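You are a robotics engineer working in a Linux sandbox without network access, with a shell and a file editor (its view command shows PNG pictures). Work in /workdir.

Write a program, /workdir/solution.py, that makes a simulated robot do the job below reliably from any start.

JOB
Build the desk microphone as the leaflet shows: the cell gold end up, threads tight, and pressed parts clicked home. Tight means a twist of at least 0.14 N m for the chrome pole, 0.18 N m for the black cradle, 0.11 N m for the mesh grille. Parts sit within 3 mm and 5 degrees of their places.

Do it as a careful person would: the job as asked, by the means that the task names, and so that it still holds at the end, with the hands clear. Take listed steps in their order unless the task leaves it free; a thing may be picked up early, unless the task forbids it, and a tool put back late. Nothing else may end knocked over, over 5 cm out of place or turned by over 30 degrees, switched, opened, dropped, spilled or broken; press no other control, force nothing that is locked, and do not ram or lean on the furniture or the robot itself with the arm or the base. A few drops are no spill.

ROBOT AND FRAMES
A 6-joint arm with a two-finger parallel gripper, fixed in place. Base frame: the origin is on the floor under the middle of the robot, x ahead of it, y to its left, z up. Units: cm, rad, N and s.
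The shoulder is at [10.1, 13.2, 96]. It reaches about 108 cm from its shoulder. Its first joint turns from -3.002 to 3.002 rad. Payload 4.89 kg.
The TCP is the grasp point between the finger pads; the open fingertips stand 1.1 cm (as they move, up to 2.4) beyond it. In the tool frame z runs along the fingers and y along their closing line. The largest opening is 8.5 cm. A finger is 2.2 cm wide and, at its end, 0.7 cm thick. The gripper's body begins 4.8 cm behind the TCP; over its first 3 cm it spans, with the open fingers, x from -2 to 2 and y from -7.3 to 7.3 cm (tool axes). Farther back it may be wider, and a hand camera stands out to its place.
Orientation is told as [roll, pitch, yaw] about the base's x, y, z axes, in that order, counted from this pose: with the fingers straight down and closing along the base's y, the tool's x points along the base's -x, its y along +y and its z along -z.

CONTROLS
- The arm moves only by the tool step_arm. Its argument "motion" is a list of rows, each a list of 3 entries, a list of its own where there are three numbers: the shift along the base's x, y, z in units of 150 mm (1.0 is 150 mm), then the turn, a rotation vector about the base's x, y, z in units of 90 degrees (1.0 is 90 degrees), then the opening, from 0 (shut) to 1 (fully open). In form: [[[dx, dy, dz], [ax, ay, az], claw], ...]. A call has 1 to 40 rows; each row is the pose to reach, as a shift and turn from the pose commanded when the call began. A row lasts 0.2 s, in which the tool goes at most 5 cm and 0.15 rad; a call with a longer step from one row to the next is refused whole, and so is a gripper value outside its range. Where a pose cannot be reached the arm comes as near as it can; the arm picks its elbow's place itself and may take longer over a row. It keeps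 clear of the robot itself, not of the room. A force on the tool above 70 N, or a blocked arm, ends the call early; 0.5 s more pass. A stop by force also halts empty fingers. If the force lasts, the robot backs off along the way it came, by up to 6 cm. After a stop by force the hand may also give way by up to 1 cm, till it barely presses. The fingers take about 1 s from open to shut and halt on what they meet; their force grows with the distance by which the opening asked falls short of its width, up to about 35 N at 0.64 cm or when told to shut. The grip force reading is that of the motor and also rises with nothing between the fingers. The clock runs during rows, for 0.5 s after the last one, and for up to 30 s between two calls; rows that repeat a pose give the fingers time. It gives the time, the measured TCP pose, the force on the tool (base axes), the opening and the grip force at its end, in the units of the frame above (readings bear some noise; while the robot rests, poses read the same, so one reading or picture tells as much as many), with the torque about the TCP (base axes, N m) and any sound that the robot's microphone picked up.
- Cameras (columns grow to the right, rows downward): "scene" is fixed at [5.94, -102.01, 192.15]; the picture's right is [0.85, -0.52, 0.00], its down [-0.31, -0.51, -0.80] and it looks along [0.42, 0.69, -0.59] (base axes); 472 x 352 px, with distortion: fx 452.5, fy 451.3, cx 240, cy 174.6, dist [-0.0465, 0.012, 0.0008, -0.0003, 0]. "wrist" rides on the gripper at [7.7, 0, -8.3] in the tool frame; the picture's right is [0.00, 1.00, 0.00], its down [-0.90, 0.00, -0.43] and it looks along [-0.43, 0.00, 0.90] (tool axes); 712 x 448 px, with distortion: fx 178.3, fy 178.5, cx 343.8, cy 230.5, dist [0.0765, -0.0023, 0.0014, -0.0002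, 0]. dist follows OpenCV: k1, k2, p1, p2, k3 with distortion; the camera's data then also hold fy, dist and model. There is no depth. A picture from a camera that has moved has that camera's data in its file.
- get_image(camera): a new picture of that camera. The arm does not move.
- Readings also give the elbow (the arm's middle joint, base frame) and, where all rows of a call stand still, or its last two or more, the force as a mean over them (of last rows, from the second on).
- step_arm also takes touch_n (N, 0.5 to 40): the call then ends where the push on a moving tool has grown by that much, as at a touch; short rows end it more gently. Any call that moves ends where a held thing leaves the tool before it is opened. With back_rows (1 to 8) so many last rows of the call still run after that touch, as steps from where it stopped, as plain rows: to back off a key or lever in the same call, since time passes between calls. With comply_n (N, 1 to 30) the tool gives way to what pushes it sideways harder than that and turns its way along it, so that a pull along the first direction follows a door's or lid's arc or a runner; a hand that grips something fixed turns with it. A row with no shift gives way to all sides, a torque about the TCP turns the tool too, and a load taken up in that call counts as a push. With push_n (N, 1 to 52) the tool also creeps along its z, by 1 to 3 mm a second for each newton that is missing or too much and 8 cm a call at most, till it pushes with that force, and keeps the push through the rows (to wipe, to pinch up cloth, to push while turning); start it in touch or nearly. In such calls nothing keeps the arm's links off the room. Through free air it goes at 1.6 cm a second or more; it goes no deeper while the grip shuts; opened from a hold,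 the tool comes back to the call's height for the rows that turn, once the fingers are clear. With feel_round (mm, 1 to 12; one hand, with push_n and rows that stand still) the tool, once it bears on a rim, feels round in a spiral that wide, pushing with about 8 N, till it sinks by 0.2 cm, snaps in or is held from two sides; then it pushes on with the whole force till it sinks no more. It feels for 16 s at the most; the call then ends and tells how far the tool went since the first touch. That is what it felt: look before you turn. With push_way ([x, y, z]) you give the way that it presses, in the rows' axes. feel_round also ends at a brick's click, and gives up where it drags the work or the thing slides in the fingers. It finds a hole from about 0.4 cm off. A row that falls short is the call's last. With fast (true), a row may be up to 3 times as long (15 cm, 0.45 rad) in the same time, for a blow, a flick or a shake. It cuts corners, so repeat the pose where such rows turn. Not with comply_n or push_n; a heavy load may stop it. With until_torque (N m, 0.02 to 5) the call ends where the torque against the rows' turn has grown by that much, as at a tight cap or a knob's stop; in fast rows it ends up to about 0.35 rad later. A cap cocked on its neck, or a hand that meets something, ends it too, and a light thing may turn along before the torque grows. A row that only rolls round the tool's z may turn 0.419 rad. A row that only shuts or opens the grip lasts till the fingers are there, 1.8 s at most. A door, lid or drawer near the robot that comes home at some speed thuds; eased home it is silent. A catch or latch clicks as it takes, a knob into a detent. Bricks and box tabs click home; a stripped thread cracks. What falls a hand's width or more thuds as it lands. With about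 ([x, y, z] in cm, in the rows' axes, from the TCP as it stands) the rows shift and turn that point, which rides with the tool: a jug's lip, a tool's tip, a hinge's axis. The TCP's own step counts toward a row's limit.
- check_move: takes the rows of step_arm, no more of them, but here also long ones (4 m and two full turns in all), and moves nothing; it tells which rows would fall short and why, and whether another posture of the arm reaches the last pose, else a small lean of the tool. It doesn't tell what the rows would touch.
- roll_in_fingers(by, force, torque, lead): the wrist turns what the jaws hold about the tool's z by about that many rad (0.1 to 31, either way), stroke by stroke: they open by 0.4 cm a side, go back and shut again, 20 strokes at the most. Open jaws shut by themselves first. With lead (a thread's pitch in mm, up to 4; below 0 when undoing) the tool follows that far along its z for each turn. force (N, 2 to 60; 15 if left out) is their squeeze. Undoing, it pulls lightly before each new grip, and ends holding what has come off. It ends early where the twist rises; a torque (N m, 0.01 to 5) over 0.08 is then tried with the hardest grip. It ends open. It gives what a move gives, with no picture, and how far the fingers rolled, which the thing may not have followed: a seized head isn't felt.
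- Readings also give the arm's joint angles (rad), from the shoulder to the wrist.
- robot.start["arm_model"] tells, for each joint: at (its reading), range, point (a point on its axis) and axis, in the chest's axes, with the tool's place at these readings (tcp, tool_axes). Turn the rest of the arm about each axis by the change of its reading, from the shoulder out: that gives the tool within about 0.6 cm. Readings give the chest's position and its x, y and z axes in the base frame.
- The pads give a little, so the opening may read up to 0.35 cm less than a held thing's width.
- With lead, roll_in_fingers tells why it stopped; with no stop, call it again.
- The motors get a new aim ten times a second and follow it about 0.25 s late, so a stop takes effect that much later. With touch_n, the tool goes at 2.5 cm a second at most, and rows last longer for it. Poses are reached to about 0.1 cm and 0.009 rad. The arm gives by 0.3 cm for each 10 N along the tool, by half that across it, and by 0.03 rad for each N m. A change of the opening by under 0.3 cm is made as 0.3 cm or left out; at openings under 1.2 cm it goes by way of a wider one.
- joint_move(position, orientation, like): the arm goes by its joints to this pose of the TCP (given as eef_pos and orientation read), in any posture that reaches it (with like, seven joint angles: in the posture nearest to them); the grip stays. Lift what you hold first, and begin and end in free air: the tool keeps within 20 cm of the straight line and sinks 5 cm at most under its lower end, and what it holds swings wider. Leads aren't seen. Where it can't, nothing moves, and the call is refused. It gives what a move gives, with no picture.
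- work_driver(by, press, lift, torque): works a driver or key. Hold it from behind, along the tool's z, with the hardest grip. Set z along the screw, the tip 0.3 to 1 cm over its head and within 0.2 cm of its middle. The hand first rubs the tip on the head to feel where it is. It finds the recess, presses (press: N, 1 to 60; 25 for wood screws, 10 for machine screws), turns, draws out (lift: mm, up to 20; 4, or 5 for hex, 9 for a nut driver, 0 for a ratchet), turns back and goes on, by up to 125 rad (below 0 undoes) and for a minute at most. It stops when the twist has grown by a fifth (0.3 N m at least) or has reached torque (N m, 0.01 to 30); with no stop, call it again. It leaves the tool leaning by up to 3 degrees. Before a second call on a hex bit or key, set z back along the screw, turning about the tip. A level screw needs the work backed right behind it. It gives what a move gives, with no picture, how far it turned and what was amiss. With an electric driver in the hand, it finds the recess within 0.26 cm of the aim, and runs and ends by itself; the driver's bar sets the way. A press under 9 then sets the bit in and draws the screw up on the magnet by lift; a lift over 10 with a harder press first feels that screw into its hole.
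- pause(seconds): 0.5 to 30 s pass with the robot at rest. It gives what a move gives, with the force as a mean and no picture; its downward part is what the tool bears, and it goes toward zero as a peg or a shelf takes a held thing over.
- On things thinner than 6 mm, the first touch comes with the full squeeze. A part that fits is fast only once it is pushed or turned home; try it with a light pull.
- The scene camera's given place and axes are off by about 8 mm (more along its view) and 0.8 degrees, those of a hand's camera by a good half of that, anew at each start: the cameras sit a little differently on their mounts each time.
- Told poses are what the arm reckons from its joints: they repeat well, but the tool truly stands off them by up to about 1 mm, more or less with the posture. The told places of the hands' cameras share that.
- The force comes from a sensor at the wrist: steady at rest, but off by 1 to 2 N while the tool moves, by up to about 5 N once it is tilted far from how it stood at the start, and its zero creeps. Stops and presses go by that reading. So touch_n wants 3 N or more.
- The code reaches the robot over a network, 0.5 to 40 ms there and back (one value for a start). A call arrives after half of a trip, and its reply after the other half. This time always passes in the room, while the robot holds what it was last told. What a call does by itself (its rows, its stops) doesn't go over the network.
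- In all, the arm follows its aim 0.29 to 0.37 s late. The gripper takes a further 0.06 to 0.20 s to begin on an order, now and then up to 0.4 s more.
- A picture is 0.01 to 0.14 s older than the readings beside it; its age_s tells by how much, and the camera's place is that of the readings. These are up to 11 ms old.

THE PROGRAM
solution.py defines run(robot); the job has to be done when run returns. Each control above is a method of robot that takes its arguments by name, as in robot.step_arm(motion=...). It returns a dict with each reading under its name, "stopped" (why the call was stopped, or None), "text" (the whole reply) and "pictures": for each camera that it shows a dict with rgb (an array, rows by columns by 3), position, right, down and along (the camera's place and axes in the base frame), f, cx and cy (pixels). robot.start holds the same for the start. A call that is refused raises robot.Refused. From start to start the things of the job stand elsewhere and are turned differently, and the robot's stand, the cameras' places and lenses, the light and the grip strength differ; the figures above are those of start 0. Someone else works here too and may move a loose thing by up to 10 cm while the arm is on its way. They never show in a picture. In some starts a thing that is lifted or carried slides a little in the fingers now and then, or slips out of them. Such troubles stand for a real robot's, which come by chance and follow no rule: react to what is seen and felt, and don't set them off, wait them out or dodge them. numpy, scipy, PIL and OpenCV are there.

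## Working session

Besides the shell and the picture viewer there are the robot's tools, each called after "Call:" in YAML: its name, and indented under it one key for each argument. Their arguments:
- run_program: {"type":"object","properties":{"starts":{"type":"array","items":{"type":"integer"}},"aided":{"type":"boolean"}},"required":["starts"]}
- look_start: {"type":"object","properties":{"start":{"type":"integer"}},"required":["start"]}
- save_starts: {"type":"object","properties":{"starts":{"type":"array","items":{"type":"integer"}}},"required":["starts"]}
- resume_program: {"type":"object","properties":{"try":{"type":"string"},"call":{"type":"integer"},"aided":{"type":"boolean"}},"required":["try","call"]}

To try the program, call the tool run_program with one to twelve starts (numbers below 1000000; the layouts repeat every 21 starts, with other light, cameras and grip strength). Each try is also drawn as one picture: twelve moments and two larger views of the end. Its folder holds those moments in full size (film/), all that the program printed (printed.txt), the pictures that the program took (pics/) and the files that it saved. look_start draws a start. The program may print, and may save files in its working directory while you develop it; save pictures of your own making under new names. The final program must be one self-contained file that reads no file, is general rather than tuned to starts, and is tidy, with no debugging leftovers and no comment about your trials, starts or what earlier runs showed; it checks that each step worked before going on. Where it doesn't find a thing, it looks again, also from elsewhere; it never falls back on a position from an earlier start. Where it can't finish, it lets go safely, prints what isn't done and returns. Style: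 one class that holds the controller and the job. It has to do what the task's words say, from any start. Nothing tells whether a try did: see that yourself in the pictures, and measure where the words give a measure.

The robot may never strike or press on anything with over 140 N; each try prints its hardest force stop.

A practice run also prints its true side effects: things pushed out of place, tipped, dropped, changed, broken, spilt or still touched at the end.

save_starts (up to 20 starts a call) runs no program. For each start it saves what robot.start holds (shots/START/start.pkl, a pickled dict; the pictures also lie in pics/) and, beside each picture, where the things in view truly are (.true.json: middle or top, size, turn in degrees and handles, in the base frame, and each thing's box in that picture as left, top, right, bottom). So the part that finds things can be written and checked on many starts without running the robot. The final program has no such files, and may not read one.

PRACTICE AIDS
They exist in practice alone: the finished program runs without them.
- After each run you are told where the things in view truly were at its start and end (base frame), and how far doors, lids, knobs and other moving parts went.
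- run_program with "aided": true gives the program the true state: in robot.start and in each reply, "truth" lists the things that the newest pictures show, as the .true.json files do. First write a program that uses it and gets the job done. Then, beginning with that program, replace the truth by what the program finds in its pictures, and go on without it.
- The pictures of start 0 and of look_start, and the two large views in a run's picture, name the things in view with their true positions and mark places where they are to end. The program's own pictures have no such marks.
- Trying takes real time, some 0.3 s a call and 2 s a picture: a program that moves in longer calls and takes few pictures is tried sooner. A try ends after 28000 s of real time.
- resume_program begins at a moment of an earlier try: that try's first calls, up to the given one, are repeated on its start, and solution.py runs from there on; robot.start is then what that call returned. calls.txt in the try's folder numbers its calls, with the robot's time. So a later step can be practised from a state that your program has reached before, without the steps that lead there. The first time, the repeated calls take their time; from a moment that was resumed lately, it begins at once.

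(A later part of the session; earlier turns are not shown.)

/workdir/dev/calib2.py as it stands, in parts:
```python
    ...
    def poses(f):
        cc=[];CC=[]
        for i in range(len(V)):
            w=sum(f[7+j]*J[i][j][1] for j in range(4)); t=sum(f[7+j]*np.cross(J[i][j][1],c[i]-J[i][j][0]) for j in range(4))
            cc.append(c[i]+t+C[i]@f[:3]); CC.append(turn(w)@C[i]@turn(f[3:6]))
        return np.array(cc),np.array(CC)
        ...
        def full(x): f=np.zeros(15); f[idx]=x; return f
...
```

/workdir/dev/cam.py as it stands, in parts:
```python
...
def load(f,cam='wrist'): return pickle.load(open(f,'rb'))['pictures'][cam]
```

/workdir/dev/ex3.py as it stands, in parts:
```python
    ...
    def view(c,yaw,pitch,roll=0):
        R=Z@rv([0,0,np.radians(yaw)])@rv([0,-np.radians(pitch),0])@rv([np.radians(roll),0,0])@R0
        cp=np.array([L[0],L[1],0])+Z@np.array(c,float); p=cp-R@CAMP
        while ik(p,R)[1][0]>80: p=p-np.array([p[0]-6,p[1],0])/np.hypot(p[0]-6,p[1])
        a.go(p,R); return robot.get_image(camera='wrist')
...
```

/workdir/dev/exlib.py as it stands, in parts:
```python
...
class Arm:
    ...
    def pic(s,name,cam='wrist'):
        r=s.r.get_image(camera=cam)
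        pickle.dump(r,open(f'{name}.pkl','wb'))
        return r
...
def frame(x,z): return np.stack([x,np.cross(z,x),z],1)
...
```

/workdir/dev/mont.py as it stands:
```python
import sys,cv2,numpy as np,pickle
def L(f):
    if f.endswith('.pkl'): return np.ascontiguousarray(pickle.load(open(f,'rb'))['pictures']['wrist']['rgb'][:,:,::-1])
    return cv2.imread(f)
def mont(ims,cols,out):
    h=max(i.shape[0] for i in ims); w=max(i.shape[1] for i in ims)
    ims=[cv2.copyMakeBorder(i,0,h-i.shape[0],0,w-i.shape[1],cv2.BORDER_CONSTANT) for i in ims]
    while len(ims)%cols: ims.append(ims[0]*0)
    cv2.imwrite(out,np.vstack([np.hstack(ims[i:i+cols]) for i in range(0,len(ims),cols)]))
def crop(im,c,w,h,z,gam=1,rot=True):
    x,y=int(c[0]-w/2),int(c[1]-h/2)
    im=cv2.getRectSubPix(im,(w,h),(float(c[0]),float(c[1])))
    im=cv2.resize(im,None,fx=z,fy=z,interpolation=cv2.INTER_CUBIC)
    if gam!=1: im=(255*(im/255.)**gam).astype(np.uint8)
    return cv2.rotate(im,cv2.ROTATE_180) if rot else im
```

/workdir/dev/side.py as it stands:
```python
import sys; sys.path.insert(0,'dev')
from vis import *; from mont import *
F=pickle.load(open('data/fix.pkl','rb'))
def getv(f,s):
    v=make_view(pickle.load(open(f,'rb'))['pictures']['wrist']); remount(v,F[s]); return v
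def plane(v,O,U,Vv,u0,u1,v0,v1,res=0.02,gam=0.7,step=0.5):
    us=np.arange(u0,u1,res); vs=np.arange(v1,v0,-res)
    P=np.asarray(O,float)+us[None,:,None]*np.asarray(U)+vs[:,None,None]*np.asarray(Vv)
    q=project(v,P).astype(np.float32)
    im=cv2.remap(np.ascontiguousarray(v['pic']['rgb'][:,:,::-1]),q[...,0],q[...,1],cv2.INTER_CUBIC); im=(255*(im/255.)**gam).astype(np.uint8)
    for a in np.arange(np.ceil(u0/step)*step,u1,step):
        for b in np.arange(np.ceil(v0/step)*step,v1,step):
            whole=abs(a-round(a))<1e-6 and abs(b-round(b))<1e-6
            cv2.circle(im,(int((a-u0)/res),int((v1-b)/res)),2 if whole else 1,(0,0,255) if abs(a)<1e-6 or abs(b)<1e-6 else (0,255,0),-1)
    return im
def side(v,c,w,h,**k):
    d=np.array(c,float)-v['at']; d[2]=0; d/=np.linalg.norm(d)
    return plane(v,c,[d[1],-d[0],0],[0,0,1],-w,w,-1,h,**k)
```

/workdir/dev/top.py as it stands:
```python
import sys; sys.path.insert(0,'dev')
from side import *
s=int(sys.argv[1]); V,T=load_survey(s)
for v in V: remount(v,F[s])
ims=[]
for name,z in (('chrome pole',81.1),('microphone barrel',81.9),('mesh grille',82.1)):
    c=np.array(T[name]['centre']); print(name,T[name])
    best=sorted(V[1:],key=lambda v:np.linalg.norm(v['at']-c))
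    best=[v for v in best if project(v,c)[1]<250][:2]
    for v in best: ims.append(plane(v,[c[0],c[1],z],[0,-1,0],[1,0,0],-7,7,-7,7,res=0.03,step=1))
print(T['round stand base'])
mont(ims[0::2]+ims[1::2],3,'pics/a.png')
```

```bash
mkdir -p /workdir/src; cd /workdir; cat > src/a_geom.py <<'E'
"""Builds the desk microphone. Lengths are in cm, angles in rad, forces in N, twists in N m.

A pose is a 4 x 4 matrix in the base frame. A part's own frame has its origin in the middle of the
part's foot and z along its axis, pointing up in the finished microphone.
"""
from itertools import product
from types import SimpleNamespace

import cv2
import numpy as np
from scipy.optimize import least_squares
from scipy.spatial.transform import Rotation

X, Y, Z = np.eye(3)
TABLE = 80.0
DEGREE = np.pi / 180


# ---------------------------------------------------------------- poses

def turn(vector):
    """Rotation matrices of rotation vectors."""
    vector = np.asarray(vector, float)
    return Rotation.from_rotvec(vector.reshape(-1, 3)).as_matrix().reshape(vector.shape + (3,))


def about(axis, angle):
    return turn(np.multiply.outer(angle, axis))


def pose(place=(0, 0, 0), axes=np.eye(3)):
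    place, axes = np.asarray(place, float), np.asarray(axes, float)
    out = np.zeros(np.broadcast_shapes(place.shape[:-1], axes.shape[:-2]) + (4, 4))
    out[..., :3, :3], out[..., :3, 3], out[..., 3, 3] = axes, place, 1
    return out


def shifted(poses, by):
    return pose(poses[..., :3, 3] + by, poses[..., :3, :3])


def carry(poses, points):
    """Points of a body's frame, for each of its poses."""
    return points @ np.swapaxes(poses[..., :3, :3], -1, -2) + poses[..., None, :3, 3]


def length(vectors):
    return np.sqrt(np.einsum('...i,...i->...', vectors, vectors))


def unit(vectors):
    return vectors / np.maximum(length(vectors), 1e-9)[..., None]


def heading(vector):
    return np.arctan2(vector[..., 1], vector[..., 0])


def wrapped(angle, period=2 * np.pi):
    return (angle + period / 2) % period - period / 2


def hand_axes(yaw, pitch=0.0):
    """Tool axes with the fingers down, pitched away from the camera's side and then yawed."""
    return about(Z, yaw) @ about(Y, -np.asarray(pitch)) @ np.diag([-1.0, 1.0, -1.0])


# ---------------------------------------------------------------- shapes

def lathe(profile, sides=24, stretch=(1, 1), at=np.eye(4), step=0.4):
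    """Samples of the faces and creases of a turned shape, or with four sides of a box.

    The profile lists (radius, height, finish of the band up to the next entry) from the middle of
    the foot round to the middle of the top.
    """
    angle = (np.arange(sides + 1) + 0.5) * 2 * np.pi / sides
    rim = np.stack([np.cos(angle) * stretch[0], np.sin(angle) * stretch[1], 0 * angle], 1)
    rim *= np.sqrt(2) if sides == 4 else 1
    rings = carry(at, np.array([rim * max(r, 1e-3) + Z * z for r, z, _ in profile]))
    normals = unit(np.cross(rings[1:, 1:] - rings[:-1, :-1], rings[1:, :-1] - rings[:-1, 1:]))
    faces, creases = [], []

    def spread(size):
        count = int(np.ceil(size / step))
        return (np.arange(count)[:, None] + 0.5) / count

    def crease(a, b, normal, other, sharp):
        along = spread(length(b - a))
        creases.extend([*point, *unit(b - a), *normal, *other, length(b - a) / len(along), sharp]
                       for point in a + along * (b - a))

    for i, j in product(range(len(profile) - 1), range(sides)):
        a, b, c, d = rings[i, j], rings[i, j + 1], rings[i + 1, j], rings[i + 1, j + 1]
        normal, finish = normals[i, j], profile[i][2]
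        rows = spread(length(c + d - a - b) / 2)
        for left, right in zip(a + rows * (c - a), b + rows * (d - b)):
            along = spread(length(right - left))
            area = length(np.cross(right - left, c - a)) / len(rows) / len(along)
            faces.extend([*point, *normal, area, FINISHES.index(finish)] for point in left + along * (right - left))
        crease(a, c, normal, normals[i, j - 1], sides == 4)
        if i:
            crease(a, b, normal, normals[i - 1, j], finish != profile[i - 1][2])
    return np.array(faces), np.array(creases)


def solid(middle, radius, half_height, half_width=None):
    """A cylinder along z, or with a half width a box, as a coarse stand-in for clearances."""
    return (middle if np.ndim(middle) == 2 else pose(middle)), radius, half_width, half_height


def distance(solids, points):
    """Signed distance of points from the nearest of the solids."""
    nearest = np.full(points.shape[:-1], 99.0)
    for at, radius, half_width, half_height in solids:
        local = np.abs((points - at[:3, 3]) @ at[:3, :3])
        if half_width is None:
            gaps = np.hypot(local[..., 0], local[..., 1]) - radius, local[..., 2] - half_height
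        else:
            gaps = local[..., 0] - radius, local[..., 1] - half_width, local[..., 2] - half_height
        outside = np.sqrt(sum(np.maximum(gap, 0) ** 2 for gap in gaps))
        nearest = np.minimum(nearest, outside + np.minimum(np.maximum.reduce(gaps), 0))
    return nearest


def placed(solids, at):
    return [(at @ own, *sizes) for own, *sizes in solids]


def column(radius, low, high, x=0.0):
    return solid((x, 0, (low + high) / 2), radius, (high - low) / 2)


def shape(pieces, solids, **facts):
    faces, creases = (np.concatenate(part) for part in zip(*pieces))
    return SimpleNamespace(faces=faces, creases=creases, solids=solids, **facts)
E
cat > src/b_shapes.py <<'E'


FINISHES = ['wood', 'black', 'chrome', 'mesh', 'satin', 'white', 'red', 'green', 'gold', 'blue', 'hole', 'stripe',
            'oak', 'paper', 'leaf', 'pot']


def turned(profile, solids, **facts):
    return shape([lathe(profile)], solids, radius=max(p[0] for p in profile), height=max(p[1] for p in profile),
                 **facts)


SOCKET = np.array([5.45, 0.0, 0.0])
DISC = pose((0, 0, 18.7), about(Y, np.pi / 2))
SHAPES = {
    'base': shape([lathe([(0, 0, 'black'), (7, 0, 'black'), (7, .6, 'black'), (2.2, 1.5, 'black'), (1.4, 2.2, 'black'),
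                          (.5, 2.2, 'chrome'), (.5, 3.4, 'chrome'), (0, 3.4, 'chrome')], 48),
                   lathe([(.9, .9, 'black'), (.9, 3, 'black'), (.4, 3, 'hole'), (0, 3, 'hole')], 4, at=pose(SOCKET), step=.2)],
                  [column(7, 0, .9), column(2.2, 0, 2.2), column(.5, 0, 3.4), solid(SOCKET + 1.5 * Z, .9, 1.5, .9)],
                  radius=7, height=3.4),
    'pole': turned([(0, 0, 'hole'), (.55, 0, 'chrome'), (1.1, 0, 'chrome'), (1.1, 6, 'chrome'), (.5, 6, 'chrome'),
                    (.5, 7.9, 'chrome'), (0, 7.9, 'chrome')], [column(1.1, 0, 6), column(.5, 6, 7.9)]),
    'ring': turned([(0, 0, 'hole'), (.55, 0, 'red'), (1.6, 0, 'red'), (1.6, .9, 'red'), (.55, .9, 'hole'), (0, .9, 'hole')],
                   [column(1.6, 0, .9)]),
    'cradle': turned([(0, 0, 'black'), (1.2, 0, 'black'), (1.2, 1.1, 'black'), (2.4, 1.1, 'black'), (2.4, 1.8, 'stripe'),
                      (2.4, 2.0, 'black'), (2.4, 3.3, 'stripe'), (2.4, 3.5, 'black'), (2.4, 4.2, 'black'),
                      (1.95, 4.2, 'hole'), (0, 4.2, 'hole')], [column(1.2, 0, 1.1), column(2.4, 1.1, 4.2)]),
    'barrel': turned([(0, 0, 'satin'), (1.9, 0, 'satin'), (1.9, 5.7, 'blue'), (1.9, 6.3, 'satin'), (1.9, 6.9, 'satin'),
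                      (1.6, 6.9, 'satin'), (1.6, 7.7, 'satin'), (1.05, 7.7, 'satin'), (1.05, 8.6, 'satin'),
                      (.75, 8.6, 'hole'), (0, 8.6, 'hole')], [column(1.9, 0, 6.9), column(1.6, 6.9, 7.7), column(1.05, 7.7, 8.6)]),
    'cell': turned([(0, 0, 'green'), (.7, 0, 'green'), (.7, 3.4, 'gold'), (.7, 5, 'gold'), (0, 5, 'gold')],
                   [column(.7, 0, 5)]),
    'capsule': turned([(0, 0, 'hole'), (1.1, 0, 'white'), (1.4, 0, 'white'), (1.4, 1.9, 'gold'), (1.4, 3, 'gold'),
                       (0, 3, 'gold')], [column(1.4, 0, 3)]),
    'grille': turned([(0, 0, 'hole'), (1.65, 0, 'satin'), (2.15, 0, 'satin'), (2.15, 1, 'mesh'), (2.15, 3.8, 'mesh'),
                      (1.9, 4.6, 'mesh'), (1.2, 5.15, 'mesh'), (0, 5.3, 'mesh')], [column(2.15, 0, 4.6), column(1.5, 4.6, 5.3)]),
    'shield': shape([lathe([(0, 0, 'chrome'), (.35, 0, 'chrome'), (.35, 1.4, 'chrome')], 4, step=.2),
                     lathe([(.35, 1.4, 'black'), (.8, 1.4, 'black'), (.8, 4.9, 'black'), (.3, 4.9, 'black'), (.3, 14.7, 'black')]),
                     lathe([(0, -.38, 'black'), (4, -.38, 'black'), (4, .38, 'black'), (0, .38, 'black')], 48, at=DISC)],
                    [column(.5, 0, 1.4), column(.8, 1.4, 4.9), column(.3, 4.9, 14.7), solid(DISC, 4, .4)],
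                    radius=.8, height=22.7),
}
E
cat > src/c_cam.py <<'E'


# ---------------------------------------------------------------- pictures

def project(view, points):
    """Pixels of points in the base frame."""
    local = ((points - view.at[:3, 3]) @ view.at[:3, :3]).astype(np.float32)
    depth = np.maximum(local[..., 2], 1e-3)
    x, y = np.clip(local[..., 0] / depth, -3, 3), np.clip(local[..., 1] / depth, -3, 3)
    k1, k2, p1, p2, k3 = view.dist
    r2 = x * x + y * y
    gain = 1 + r2 * (k1 + r2 * (k2 + r2 * k3)) + 2 * (p1 * y + p2 * x)
    fx, fy, cx, cy = view.lens
    return np.stack([fx * (x * gain + p2 * r2) + cx, fy * (y * gain + p1 * r2) + cy], -1)


def sight_lines(view, pixels):
    """Directions of pixels in the camera's frame."""
    fx, fy, cx, cy = view.lens
    flat = cv2.undistortPointsIter(np.reshape(pixels, (-1, 1, 2)).astype(float), np.array([[fx, 0, cx], [0, fy, cy], [0, 0, 1]]),
                                   np.array(view.dist), None, None, (3, 40, 1e-8))[:, 0]
    return np.c_[flat, np.ones(len(flat))]


def sample(image, pixels):
    """Bilinear values of an image, zero outside it."""
    flat = pixels.reshape(-1, 2).astype(np.float32)
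    rows = np.r_[flat, np.zeros((1024 - len(flat) % 1024, 2), np.float32)].reshape(-1, 1024, 2)
    values = cv2.remap(image, rows, None, cv2.INTER_LINEAR).reshape((-1,) + image.shape[2:])
    return values[:len(flat)].reshape(pixels.shape[:-1] + image.shape[2:])


def hidden(view, points, solids):
    """Which points lie behind one of the solids."""
    way = view.at[:3, 3] - points
    reach, way = length(way), unit(way)
    gone, behind = np.full(len(points), 0.3), np.zeros(len(points), bool)
    for _ in range(16):
        gap = distance(solids, points + way * np.minimum(gone, reach)[:, None])
        behind |= gap < -0.08
        gone += np.maximum(gap, 0.35)
    return behind


def outline(view, body, at):
    """Which crease samples of a body show as lines in the picture."""
    eye = (view.at[:3, 3] - at[:3, 3]) @ at[:3, :3]
    way = eye - body.creases[:, :3]
    one, other = (np.einsum('ij,ij->i', way, body.creases[:, k:k + 3]) > 0 for k in (6, 9))
    return (one != other) | (one & other & (body.creases[:, 13] > 0))
E
cat > dev/dv.py <<'E'
"""dev helpers on top of the program's modules"""
import sys,pickle,glob,time
sys.path.insert(0,'/workdir/dev')
from mont import mont,crop
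for _f in sorted(glob.glob('/workdir/src/[a-z]_*.py')): exec(compile(open(_f).read(),_f,'exec'))
np.set_printoptions(precision=2,suppress=True,linewidth=190)
FIX=pickle.load(open('/workdir/data/fix.pkl','rb'))
NAMES={'round stand base':'base','chrome pole':'pole','red damping ring':'ring','black cradle':'cradle','green cell':'cell','gold topped capsule':'capsule','mesh grille':'grille','pop shield':'shield','oak parts block':'block','microphone barrel':'barrel','leaflet':'leaflet','fern':'fern','pen pot':'pens'}
def rawview(pic,fix):
    told=pose(pic['position'],np.stack([pic['right'],pic['down'],pic['along']],1))
    return SimpleNamespace(rgb=pic['rgb'],told=told,at=told@pose(fix[:3],turn(fix[3:6])),dist=[float(x) for x in pic['dist']],lens=[float(pic[k]) for k in('f','fy','cx','cy')])
def overlay(v,items,centre=None,half=6,size=340,gam=0.65):
    """items: (body,pose)"""
    b,at=items[0]; c=carry(at,np.array([[0,0,b.height/2]]))[0] if centre is None else np.array(centre,float)
    q=project(v,c); w=half*v.lens[0]/((c-v.at[:3,3])@v.at[:3,2]); z=size/(2*w)
    M=np.array([[z,0,size/2-z*q[0]],[0,z,size/2-z*q[1]]],float)
    im=cv2.warpAffine(np.ascontiguousarray(v.rgb[:,:,::-1]),M,(size,size),flags=cv2.INTER_CUBIC); im=(255*(im/255.)**gam).astype(np.uint8)
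    for b,at in items:
        P=carry(at,b.creases[outline(v,b,at),:3]); P=P[~hidden(v,P,placed(b.solids,at))]
        for a in project(v,P)*z+M[:,2]:
            if np.abs(a).max()<5000: cv2.circle(im,(int(a[0]*8),int(a[1]*8)),7,(0,255,0),-1,cv2.LINE_AA,3)
    return im
def survey(s):
    log=pickle.load(open(f'/workdir/data/survey{s}.pkl','rb')); P=[]; T={}
    for n,kw,o in log:
        for t in o.get('truth',[]):
            if t['name'] in NAMES: T[NAMES[t['name']]]=t
        if 'eef_pos' in o: last=o
        if n=='get_image': P.append((o['pictures']['wrist'],last))
    return P,T
def lying(c,yaw,b): 
    R=about(Z,yaw)@about(Y,np.pi/2); return pose(np.array([c[0],c[1],TABLE+b.radius])-R[:,2]*b.height/2,R)
E
cat > dev/t1.py <<'E'
from dv import *
P,T=survey(2); ims=[]
for n in('barrel','grille','pole'): print(T[n])
D='/workdir/runs/005_start2/'
V=lambda f: rawview(pickle.load(open(D+f+'.pkl','rb'))['pictures']['wrist'],FIX[2])
st=lambda n,yaw=0: pose([*T[n]['centre'][:2],80],about(Z,yaw))
for n,fs,h in(('cradle',['cradle_obl','cradle_obl2','cradle_obl3','cradle_top'],4),('capsule',['capsule_obl','capsule_obl2','capsule_obl3'],3),('cell',['cell_obl'],4),('base',['base_0','base_60','base_side','base_side2'],8)):
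    for f in fs: ims.append(overlay(V(f),[(SHAPES[n],st(n,T[n]['yaw']*DEGREE))],half=h))
mont(ims,4,'/workdir/pics/a.png')
E
cd dev && python t1.py
```

```text
{'name': 'microphone barrel', 'centre': [74.7, 32.4, 81.9], 'size': [3.8, 3.8, 8.6], 'yaw': 179.0, 'tilt': 90, 'foot_top_z': [80.0, 83.8]}
{'name': 'mesh grille', 'centre': [84.0, 18.8, 82.1], 'size': [4.3, 4.3, 5.3], 'yaw': -109.0, 'tilt': 90, 'foot_top_z': [80.0, 84.3]}
{'name': 'chrome pole', 'centre': [91.0, -27.1, 81.1], 'size': [2.2, 2.2, 7.9], 'yaw': -110.0, 'tilt': 90, 'foot_top_z': [80.0, 82.2]}
```

View /workdir/pics/a.png

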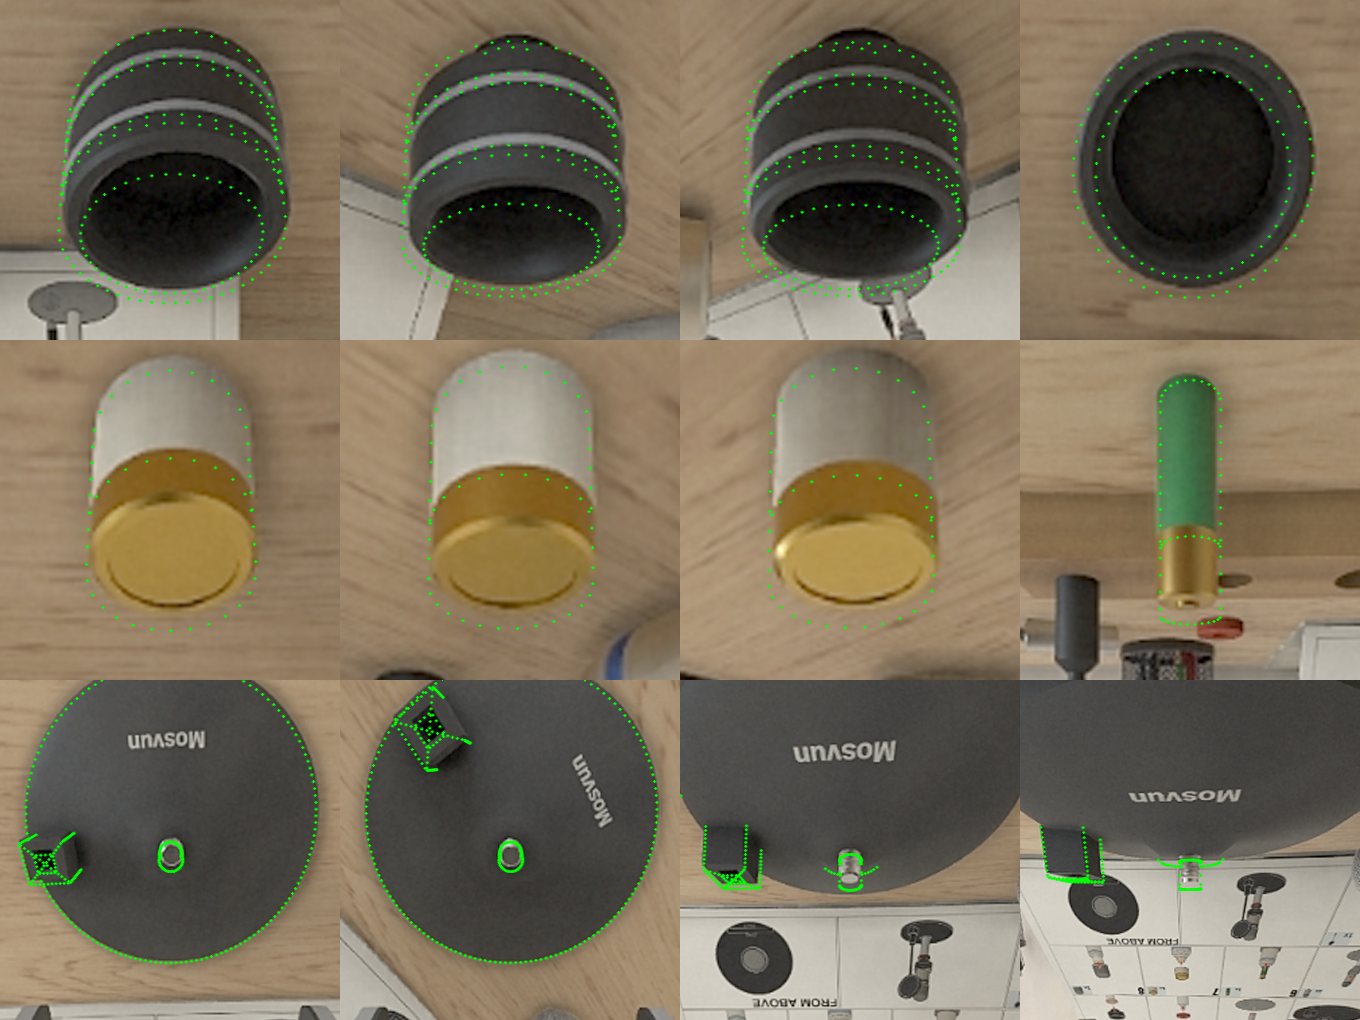

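```bash
cd /workdir; ls runs/021_start3/film runs/010_start3/film; python - <<'E'
import sys,glob; sys.path.insert(0,'/workdir/dev')
from mont import *
fs=sorted(glob.glob('/workdir/runs/010_start3/film/*'))
im=cv2.imread(fs[0]); print(im.shape)
g=sorted(glob.glob('/workdir/runs/020_start3/film/*'))
h,w=im.shape[:2]
mont([crop(cv2.imread(f),(w*.42,h*.42),w//2,int(h*.7),2.2,0.7,False) for f in (fs[3],fs[6],fs[9],g[7],g[9],g[5])],3,'/workdir/pics/a.png')
E
```

```text
runs/010_start3/film:
00_0s.png
01_0s.png
02_5s.png
03_5s.png
04_10s.png
05_10s.png
06_16s.png
07_16s.png
08_21s.png
09_21s.png
10_23s.png
11_23s.png

runs/021_start3/film:
00_0s.png
01_8s.png
02_8s.png
03_15s.png
04_15s.png
05_21s.png
06_21s.png
07_27s.png
08_27s.png
09_32s.png
10_32s.png
11_34s.png
(400, 640, 3)
```

View /workdir/pics/a.png

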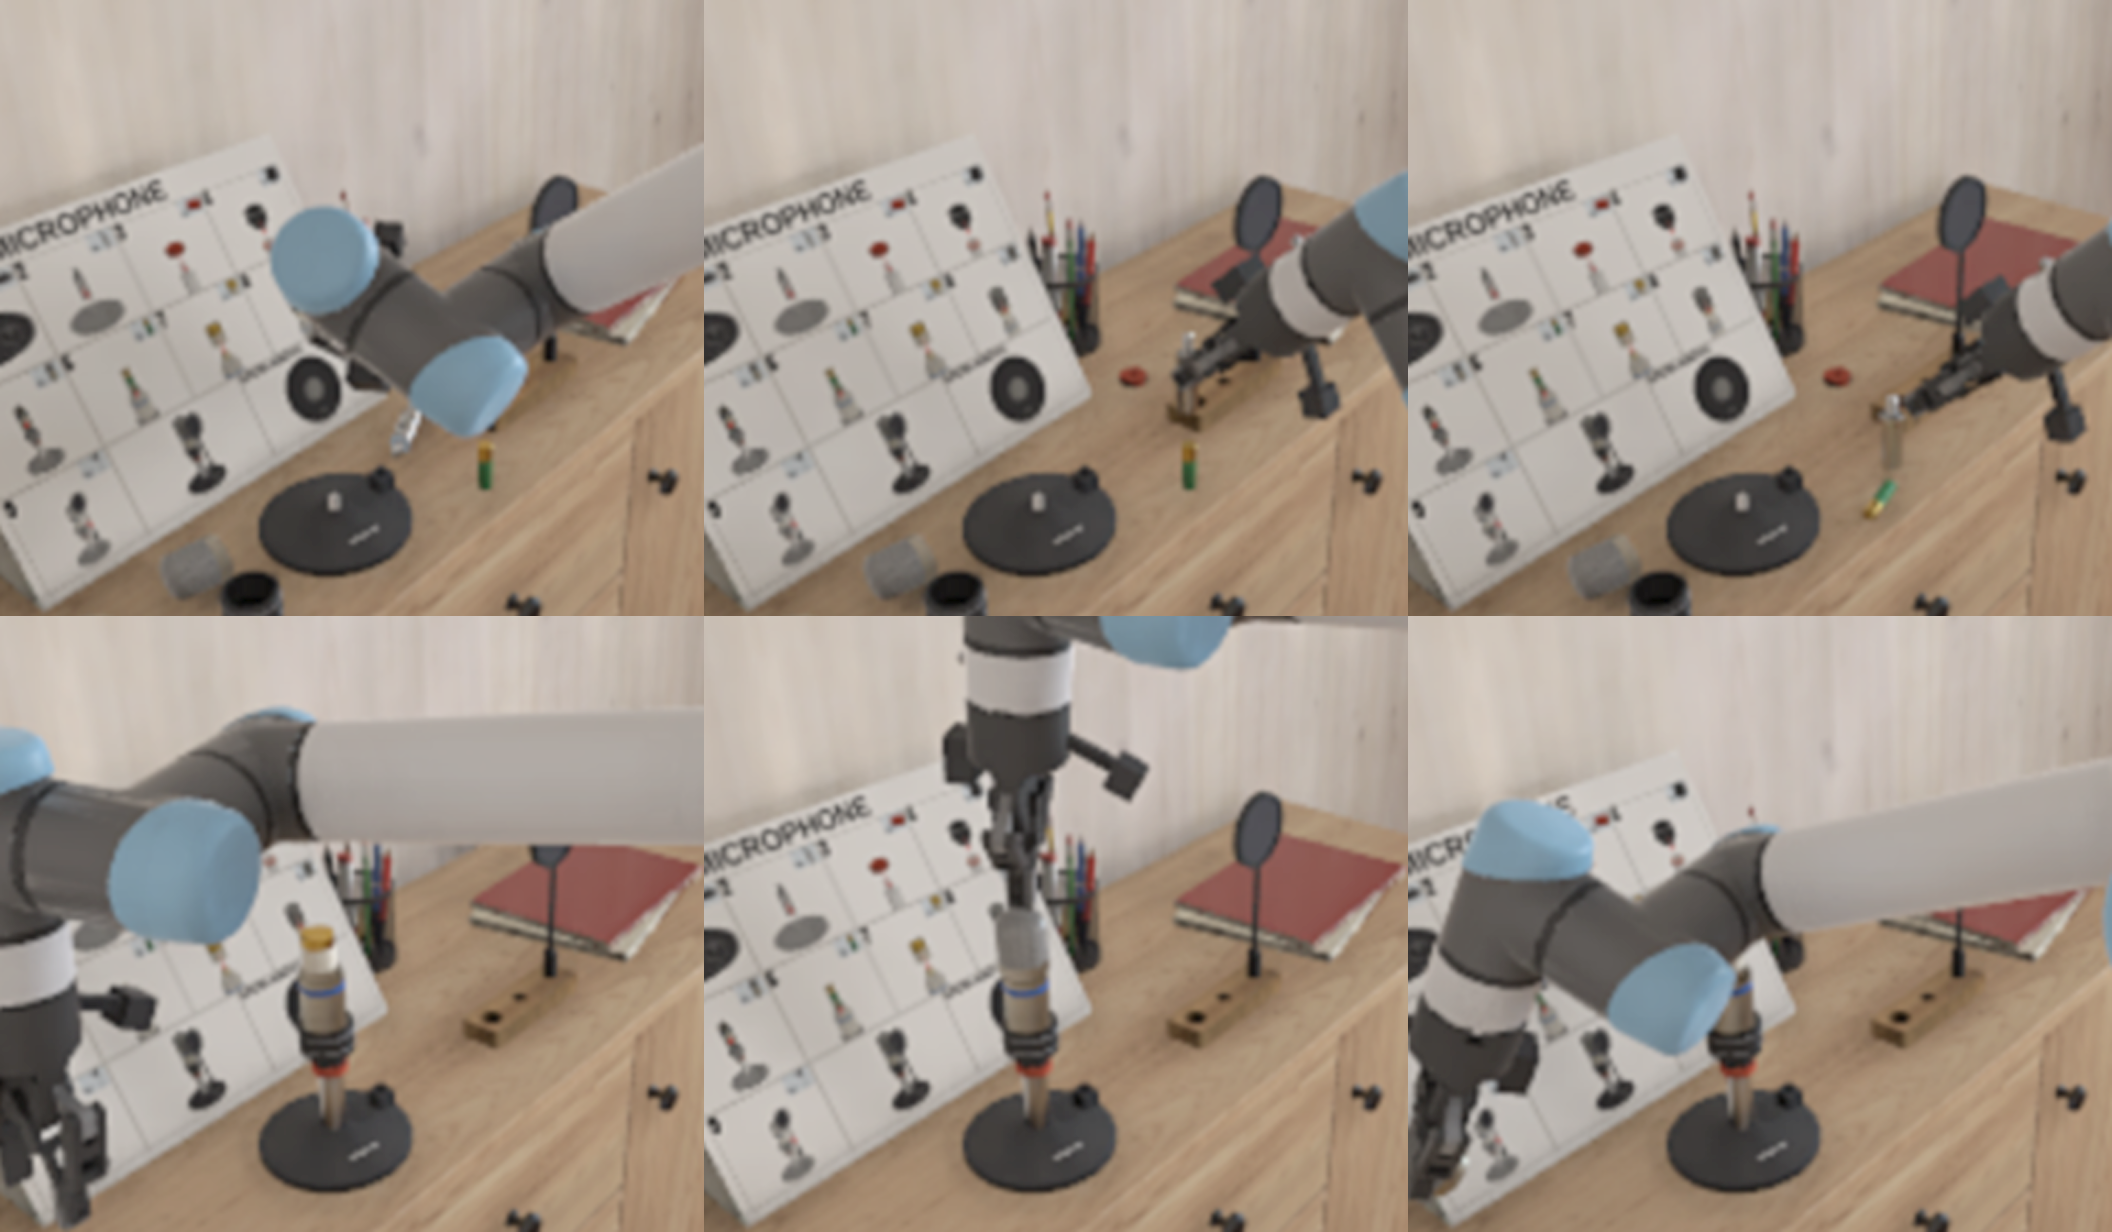

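```bash
cd /workdir; cat > src/b_arm.py <<'E'


# ---------------------------------------------------------------- the arm

SHOULDER = np.array([6.0, 0.0, 96.0])
UPPER_ARM, FOREARM, OFFSET, WRIST, HAND = 42.5, 39.2, 13.4, 10.0, 24.2
JOINTS_LOW = np.array([-2.9, -1.55, 0.2, -1.05, 0.25, -2.9])
JOINTS_HIGH = np.array([2.9, 1.85, 2.75, 4.65, 2.89, 2.9])
PAD_HALF_WIDTH, PAD_LENGTH = 1.1, 3.75


def arm_plane(first_joint):
    out = np.stack([np.cos(first_joint), np.sin(first_joint), 0 * first_joint], -1)
    return out, np.cross(Z, out)


def joints_for(tools):
    """The six joint angles that give tool poses, in the arm's usual posture."""
    fingers = tools[..., :3, 2]
    wrist = tools[..., :3, 3] - HAND * fingers - SHOULDER
    first = heading(wrist) - np.arcsin(np.minimum(OFFSET / np.maximum(length(wrist[..., :2]), 1e-6), 1))
    out, left = arm_plane(first)
    link = unit(np.cross(fingers, left))
    end = wrist - WRIST * link
    ahead, above = np.sum(end * out, -1), end[..., 2]
    elbow = np.arccos(np.clip((ahead ** 2 + above ** 2 - UPPER_ARM ** 2 - FOREARM ** 2) / (2 * UPPER_ARM * FOREARM), -1, 1))
    lift = np.arctan2(ahead, above) - np.arctan2(FOREARM * np.sin(elbow), UPPER_ARM + FOREARM * np.cos(elbow))
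    bend = lift + elbow - np.arctan2(np.sum(link * out, -1), link[..., 2]) + np.pi / 2
    swing = np.arccos(np.clip(np.sum(fingers * left, -1), -1, 1))
    roll = np.arctan2(np.sum(tools[..., :3, 1] * link, -1), -np.sum(tools[..., :3, 0] * link, -1))
    return np.stack([first, lift, elbow, bend, swing, roll], -1)


def within_range(joints):
    return np.all((joints > JOINTS_LOW) & (joints < JOINTS_HIGH), -1)


def arm_at(joints):
    """The tool poses at joint angles, and the middles of balls that cover the forearm and wrist."""
    out, left = arm_plane(joints[..., 0])
    lift, elbow, bend, swing, roll = (joints[..., k, None] for k in range(1, 6))
    upper, fore, link = (np.sin(a) * out + np.cos(a) * Z for a in (lift, lift + elbow, lift + elbow - bend + np.pi / 2))
    fingers = np.cos(swing) * left + np.sin(swing) * np.cross(left, link)
    across = np.cross(fingers, link)
    end = SHOULDER + UPPER_ARM * upper + FOREARM * fore
    wrist = end + OFFSET * left + WRIST * link
    axes = np.stack([-np.sin(roll) * across - np.cos(roll) * link, np.sin(roll) * link - np.cos(roll) * across, fingers], -1)
    balls = ([end + .7 * left - k * fore for k in (3, 6, 9, 12, 16, 20, 24)] + [end + k * left for k in (-1.8, 1, 4, 7, 10)]
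             + [wrist - k * link for k in (12, 9, 6, 3)] + [wrist + k * fingers for k in (-2, 1, 4, 7, 10)])
    return pose(wrist + HAND * fingers, axes), np.stack(balls, -2)


ARM_RADIUS = 4.3


def fingertip(opening):
    """How far the fingertips stand beyond the TCP."""
    return np.sqrt(5.75 ** 2 - (opening / 2 - .55) ** 2) - 3.3


def hand_balls(opening):
    """Balls (x, y, z, radius) in the tool frame that cover the gripper and what is mounted on it."""
    tip, pad = fingertip(opening), opening / 2
    finger = [(x, pad + .35, tip - z, .38) for x in (-.75, 0, .75) for z in (.35, 1.1, 1.9, 2.7, 3.4)]
    knuckle, crank = np.array([0, pad + 2.57, tip - 5.1]), np.array([0, 5.7 + opening / 14, -6.35 - .28 * opening])
    finger += [(x, pad + y, tip - z, r) for x in (-.55, .55) for y, z, r in ((.8, 3.4, .75), (1.6, 4.3, .9))]
    finger += [(*(knuckle + k * (crank - knuckle) + x * X), .85) for k in (0, .33, .66, 1) for x in (-.45, .45)]
    finger += [(x, 1.32 + k * (pad - .55), -7.75 + k * (tip + 3.3), .8) for k in (.25, .5, .75, 1) for x in (-1.25, 1.25)]
    finger += [(0, 4.3, -9, 1.6), (0, 1.6, -8, 2.3), (-4.2, 1.5, -10.3, 2.4)]
    return np.array(finger + [(x, -y, z, r) for x, y, z, r in finger]
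                    + [(0, 0, -10, 3.9), (0, 0, -12, 3.9), (5.5, 0, -10.7, 1.4), (8.4, 0, -9.5, 3.0)])
E
cat > src/d_fit.py <<'E'


def uncovered(view, pixels):
    return sample(view.open, pixels) > 0.99


def marks(view, body, at, solids, count, rng):
    """Samples of the faces and lines of a body that a picture should show, with their weights."""
    eye, solids = view.at[:3, 3], solids + placed(body.solids, at)

    def choose(rows, shown):
        shown = np.flatnonzero(shown)
        rows = rows[rng.permutation(shown)[:count]]
        points = carry(at, rows[:, :3])
        keep = uncovered(view, project(view, points)) & ~hidden(view, points, solids)
        return rows[keep], points[keep], len(shown) / max(len(rows), 1)

    faces, points, share = choose(body.faces, np.sum((eye - carry(at, body.faces[:, :3])) * (body.faces[:, 3:6] @ at[:3, :3].T), 1) > 0)
    way = eye - points
    area = share * faces[:, 6] * np.sum(way * (faces[:, 3:6] @ at[:3, :3].T), 1) / length(way) ** 3 * view.lens[0] ** 2
    lines, points, share = choose(body.creases, outline(view, body, at))
    along = (project(view, points + .05 * lines[:, 3:6] @ at[:3, :3].T) - project(view, points)) / .05
    return SimpleNamespace(view=view, faces=faces[:, :3], finish=faces[:, 7], area=area, lines=lines[:, :3],
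                           across=unit(along)[:, ::-1] * [1, -1], span=share * lines[:, 12] * length(along))


def likeness(view, pixels, finish):
    """Log odds that pixels show the given finishes."""
    height = view.rgb.shape[0]
    rows = np.clip(pixels[..., 1], 0, height - 1) + finish * height
    return sample(view.odds, np.stack([pixels[..., 0], rows], -1))


def agreement(seen, poses, reach=1.0):
    """How well the colours and the lines of a picture agree with a body at each of the poses."""
    view = seen.view
    colours = likeness(view, project(view, carry(poses, seen.faces)), seen.finish) @ seen.area
    pixels = project(view, carry(poses, seen.lines))
    step = length(sample(view.tones, pixels + reach * seen.across) - sample(view.tones, pixels - reach * seen.across))
    return colours, (step / (step + EDGE_STEP)) @ seen.span


EDGE_STEP, EDGE_WORTH = 0.3, 12.0


def fit(views, body, at, freedom, solids=(), count=160, rounds=10):
    """The pose near a guess that agrees best with the pictures.

    Each row of freedom is a likely error of the guess: a shift and a turn about the body's middle.
    """
    rng = np.random.default_rng(0)
    pivot = carry(at, body.height / 2 * Z[None])[0]
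    best, spread = np.zeros(len(freedom)), np.eye(len(freedom))

    def moved(amounts):
        change = amounts @ freedom
        axes = turn(change[..., 3:])
        return pose(pivot + change[..., :3] - axes @ pivot, axes) @ at

    for stage in range(rounds):
        if stage in (0, rounds // 2):
            seen = [marks(view, body, moved(best), list(solids), count, rng) for view in views]
        tries = rng.multivariate_normal(np.zeros(len(best)), spread, 10 * len(best) + 10)
        tries = best + np.r_[tries, -tries]
        poses = moved(tries)
        coarse = stage < rounds // 3
        score = sum(colours + EDGE_WORTH * (.5 if coarse else 1) * lines
                    for colours, lines in (agreement(one, poses, 2.0 if coarse else 1.0) for one in seen))
        elite = tries[np.argsort(-score)[:len(tries) // 7]]
        spread = .25 * spread + .75 * (elite - best).T @ (elite - best) / len(elite)
        best = elite.mean(0)
    at = moved(best)
    colours, lines = np.sum([agreement(one, at) for one in seen], 0)
    area, span = sum(one.area.sum() for one in seen), sum(one.span.sum() for one in seen)
    return SimpleNamespace(at=at, score=colours + EDGE_WORTH * lines, area=area, colour=colours / max(area, 1), lines=lines / max(span, 1))


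def freedoms(shifts=(), turns=()):
    return np.array([np.r_[shift, 0, 0, 0] for shift in shifts] + [np.r_[0, 0, 0, vector] for vector in turns])
E
cat >> dev/dv.py <<'E'
def tool_of(r): return pose(r['eef_pos'],Rotation.from_euler('xyz',r['orientation']).as_matrix()@hand_axes(0))
def table_frame(T):
    f=T['fern']; R=about(Z,(f['yaw']+90)*DEGREE); o=np.array(f['centre'])+R@[6.2,-40,0]; o[2]=TABLE
    return pose(o,R)
def devview(pic,r,fix,desk):
    v=rawview(pic,fix); tool=tool_of(r); H,W=v.rgb.shape[:2]
    v.open=np.ones((H,W),np.float32); B=hand_balls(r['opening'])[:-2]; P=carry(tool,B[:,:3])
    for p,rad in zip(P,B[:,3]):
        loc=(p-v.at[:3,3])@v.at[:3,:3]
        if loc[2]<1: continue
        q=project(v,p+rad*1.0*unit(np.random.default_rng(0).normal(size=(40,3))))
        cv2.fillConvexPoly(v.open,cv2.convexHull(np.round(q).astype(np.int32)),0)
    v.open=cv2.erode(v.open,np.ones((5,5),np.uint8))
    G=carry(desk,np.array([(x,y,0) for x in np.arange(-28,-11,.7) for y in np.arange(-40,40,.7)])); q=project(v,G); q=q[uncovered(v,q)]
    rgb=cv2.GaussianBlur(v.rgb.astype(np.float32),(0,0),.7); wood=np.median(sample(rgb,q),0)
    rel=rgb/wood; lum=rel.mean(2,keepdims=True); v.tones=(lum/np.sqrt(3)+2*(rel-lum)).astype(np.float32)
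    lg=np.log(rel+.08); v.feat=np.stack([lg.mean(2),lg[...,0]-lg[...,1],lg[...,1]-lg[...,2]],-1).astype(np.float32)
    v.odds=np.zeros((H*len(FINISHES),W),np.float32)
    return v
E
cat > dev/t2.py <<'E'
from dv import *
P,T=survey(2); desk=table_frame(T); ims=[]
D='/workdir/runs/005_start2/'
mount=np.linalg.inv(tool_of(P[1][1]))@rawview(P[1][0],np.zeros(6)).told
def V(f):
    pic=pickle.load(open(D+f+'.pkl','rb'))['pictures']['wrist']; t=rawview(pic,np.zeros(6)).told@np.linalg.inv(mount)
    r=dict(eef_pos=t[:3,3],orientation=Rotation.from_matrix(t[:3,:3]@hand_axes(0)).as_euler('xyz'),opening=8.5)
    return devview(pic,r,FIX[2],desk)
st=lambda n: pose([*T[n]['centre'][:2],80],about(Z,T[n]['yaw']*DEGREE))
g=lambda n,k=('obl','obl2','obl3','top'):[n+'_'+x for x in k]
if __name__=='__main__':
  for n,fs,h,at in(('cradle',g('cradle'),3.5,st('cradle')),('capsule',g('capsule'),2.7,st('capsule')),('barrel',g('barrel'),5.5,lying(T['barrel']['centre'],float(sys.argv[1])*DEGREE,SHAPES['barrel'])),('grille',g('grille'),4,lying(T['grille']['centre'],float(sys.argv[2])*DEGREE,SHAPES['grille']))):
    vs=[V(f) for f in fs]; t=time.time(); f=fit(vs,SHAPES[n],at,freedoms(.15*np.eye(3),[.1*Z]),count=400,rounds=14)
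    print(n,time.time()-t,f.at[:3,3]-at[:3,3],heading(f.at[:3,2])/DEGREE,f.lines)
    for v in vs: ims.append(overlay(v,[(SHAPES[n],f.at)],half=h))
  mont(ims,4,'/workdir/pics/a.png')
E
python dev/top.py 2 >/dev/null; cp pics/a.png pics/b.png; cd dev; python t2.py -1 161
```

```text
cradle 0.1279444694519043 [-0.04  0.12 -0.3 ] 0.0 0.4078869608175288
capsule 0.05865836143493652 [ 0.01  0.07 -0.3 ] 0.0 0.567191332130674
barrel 0.13021421432495117 [ 0.02 -0.02 -0.33] -0.6272617603029171 0.4511620216068469
grille 0.10509681701660156 [-0.57 -0.65 -0.24] 143.30774427387465 0.275081255382678
```

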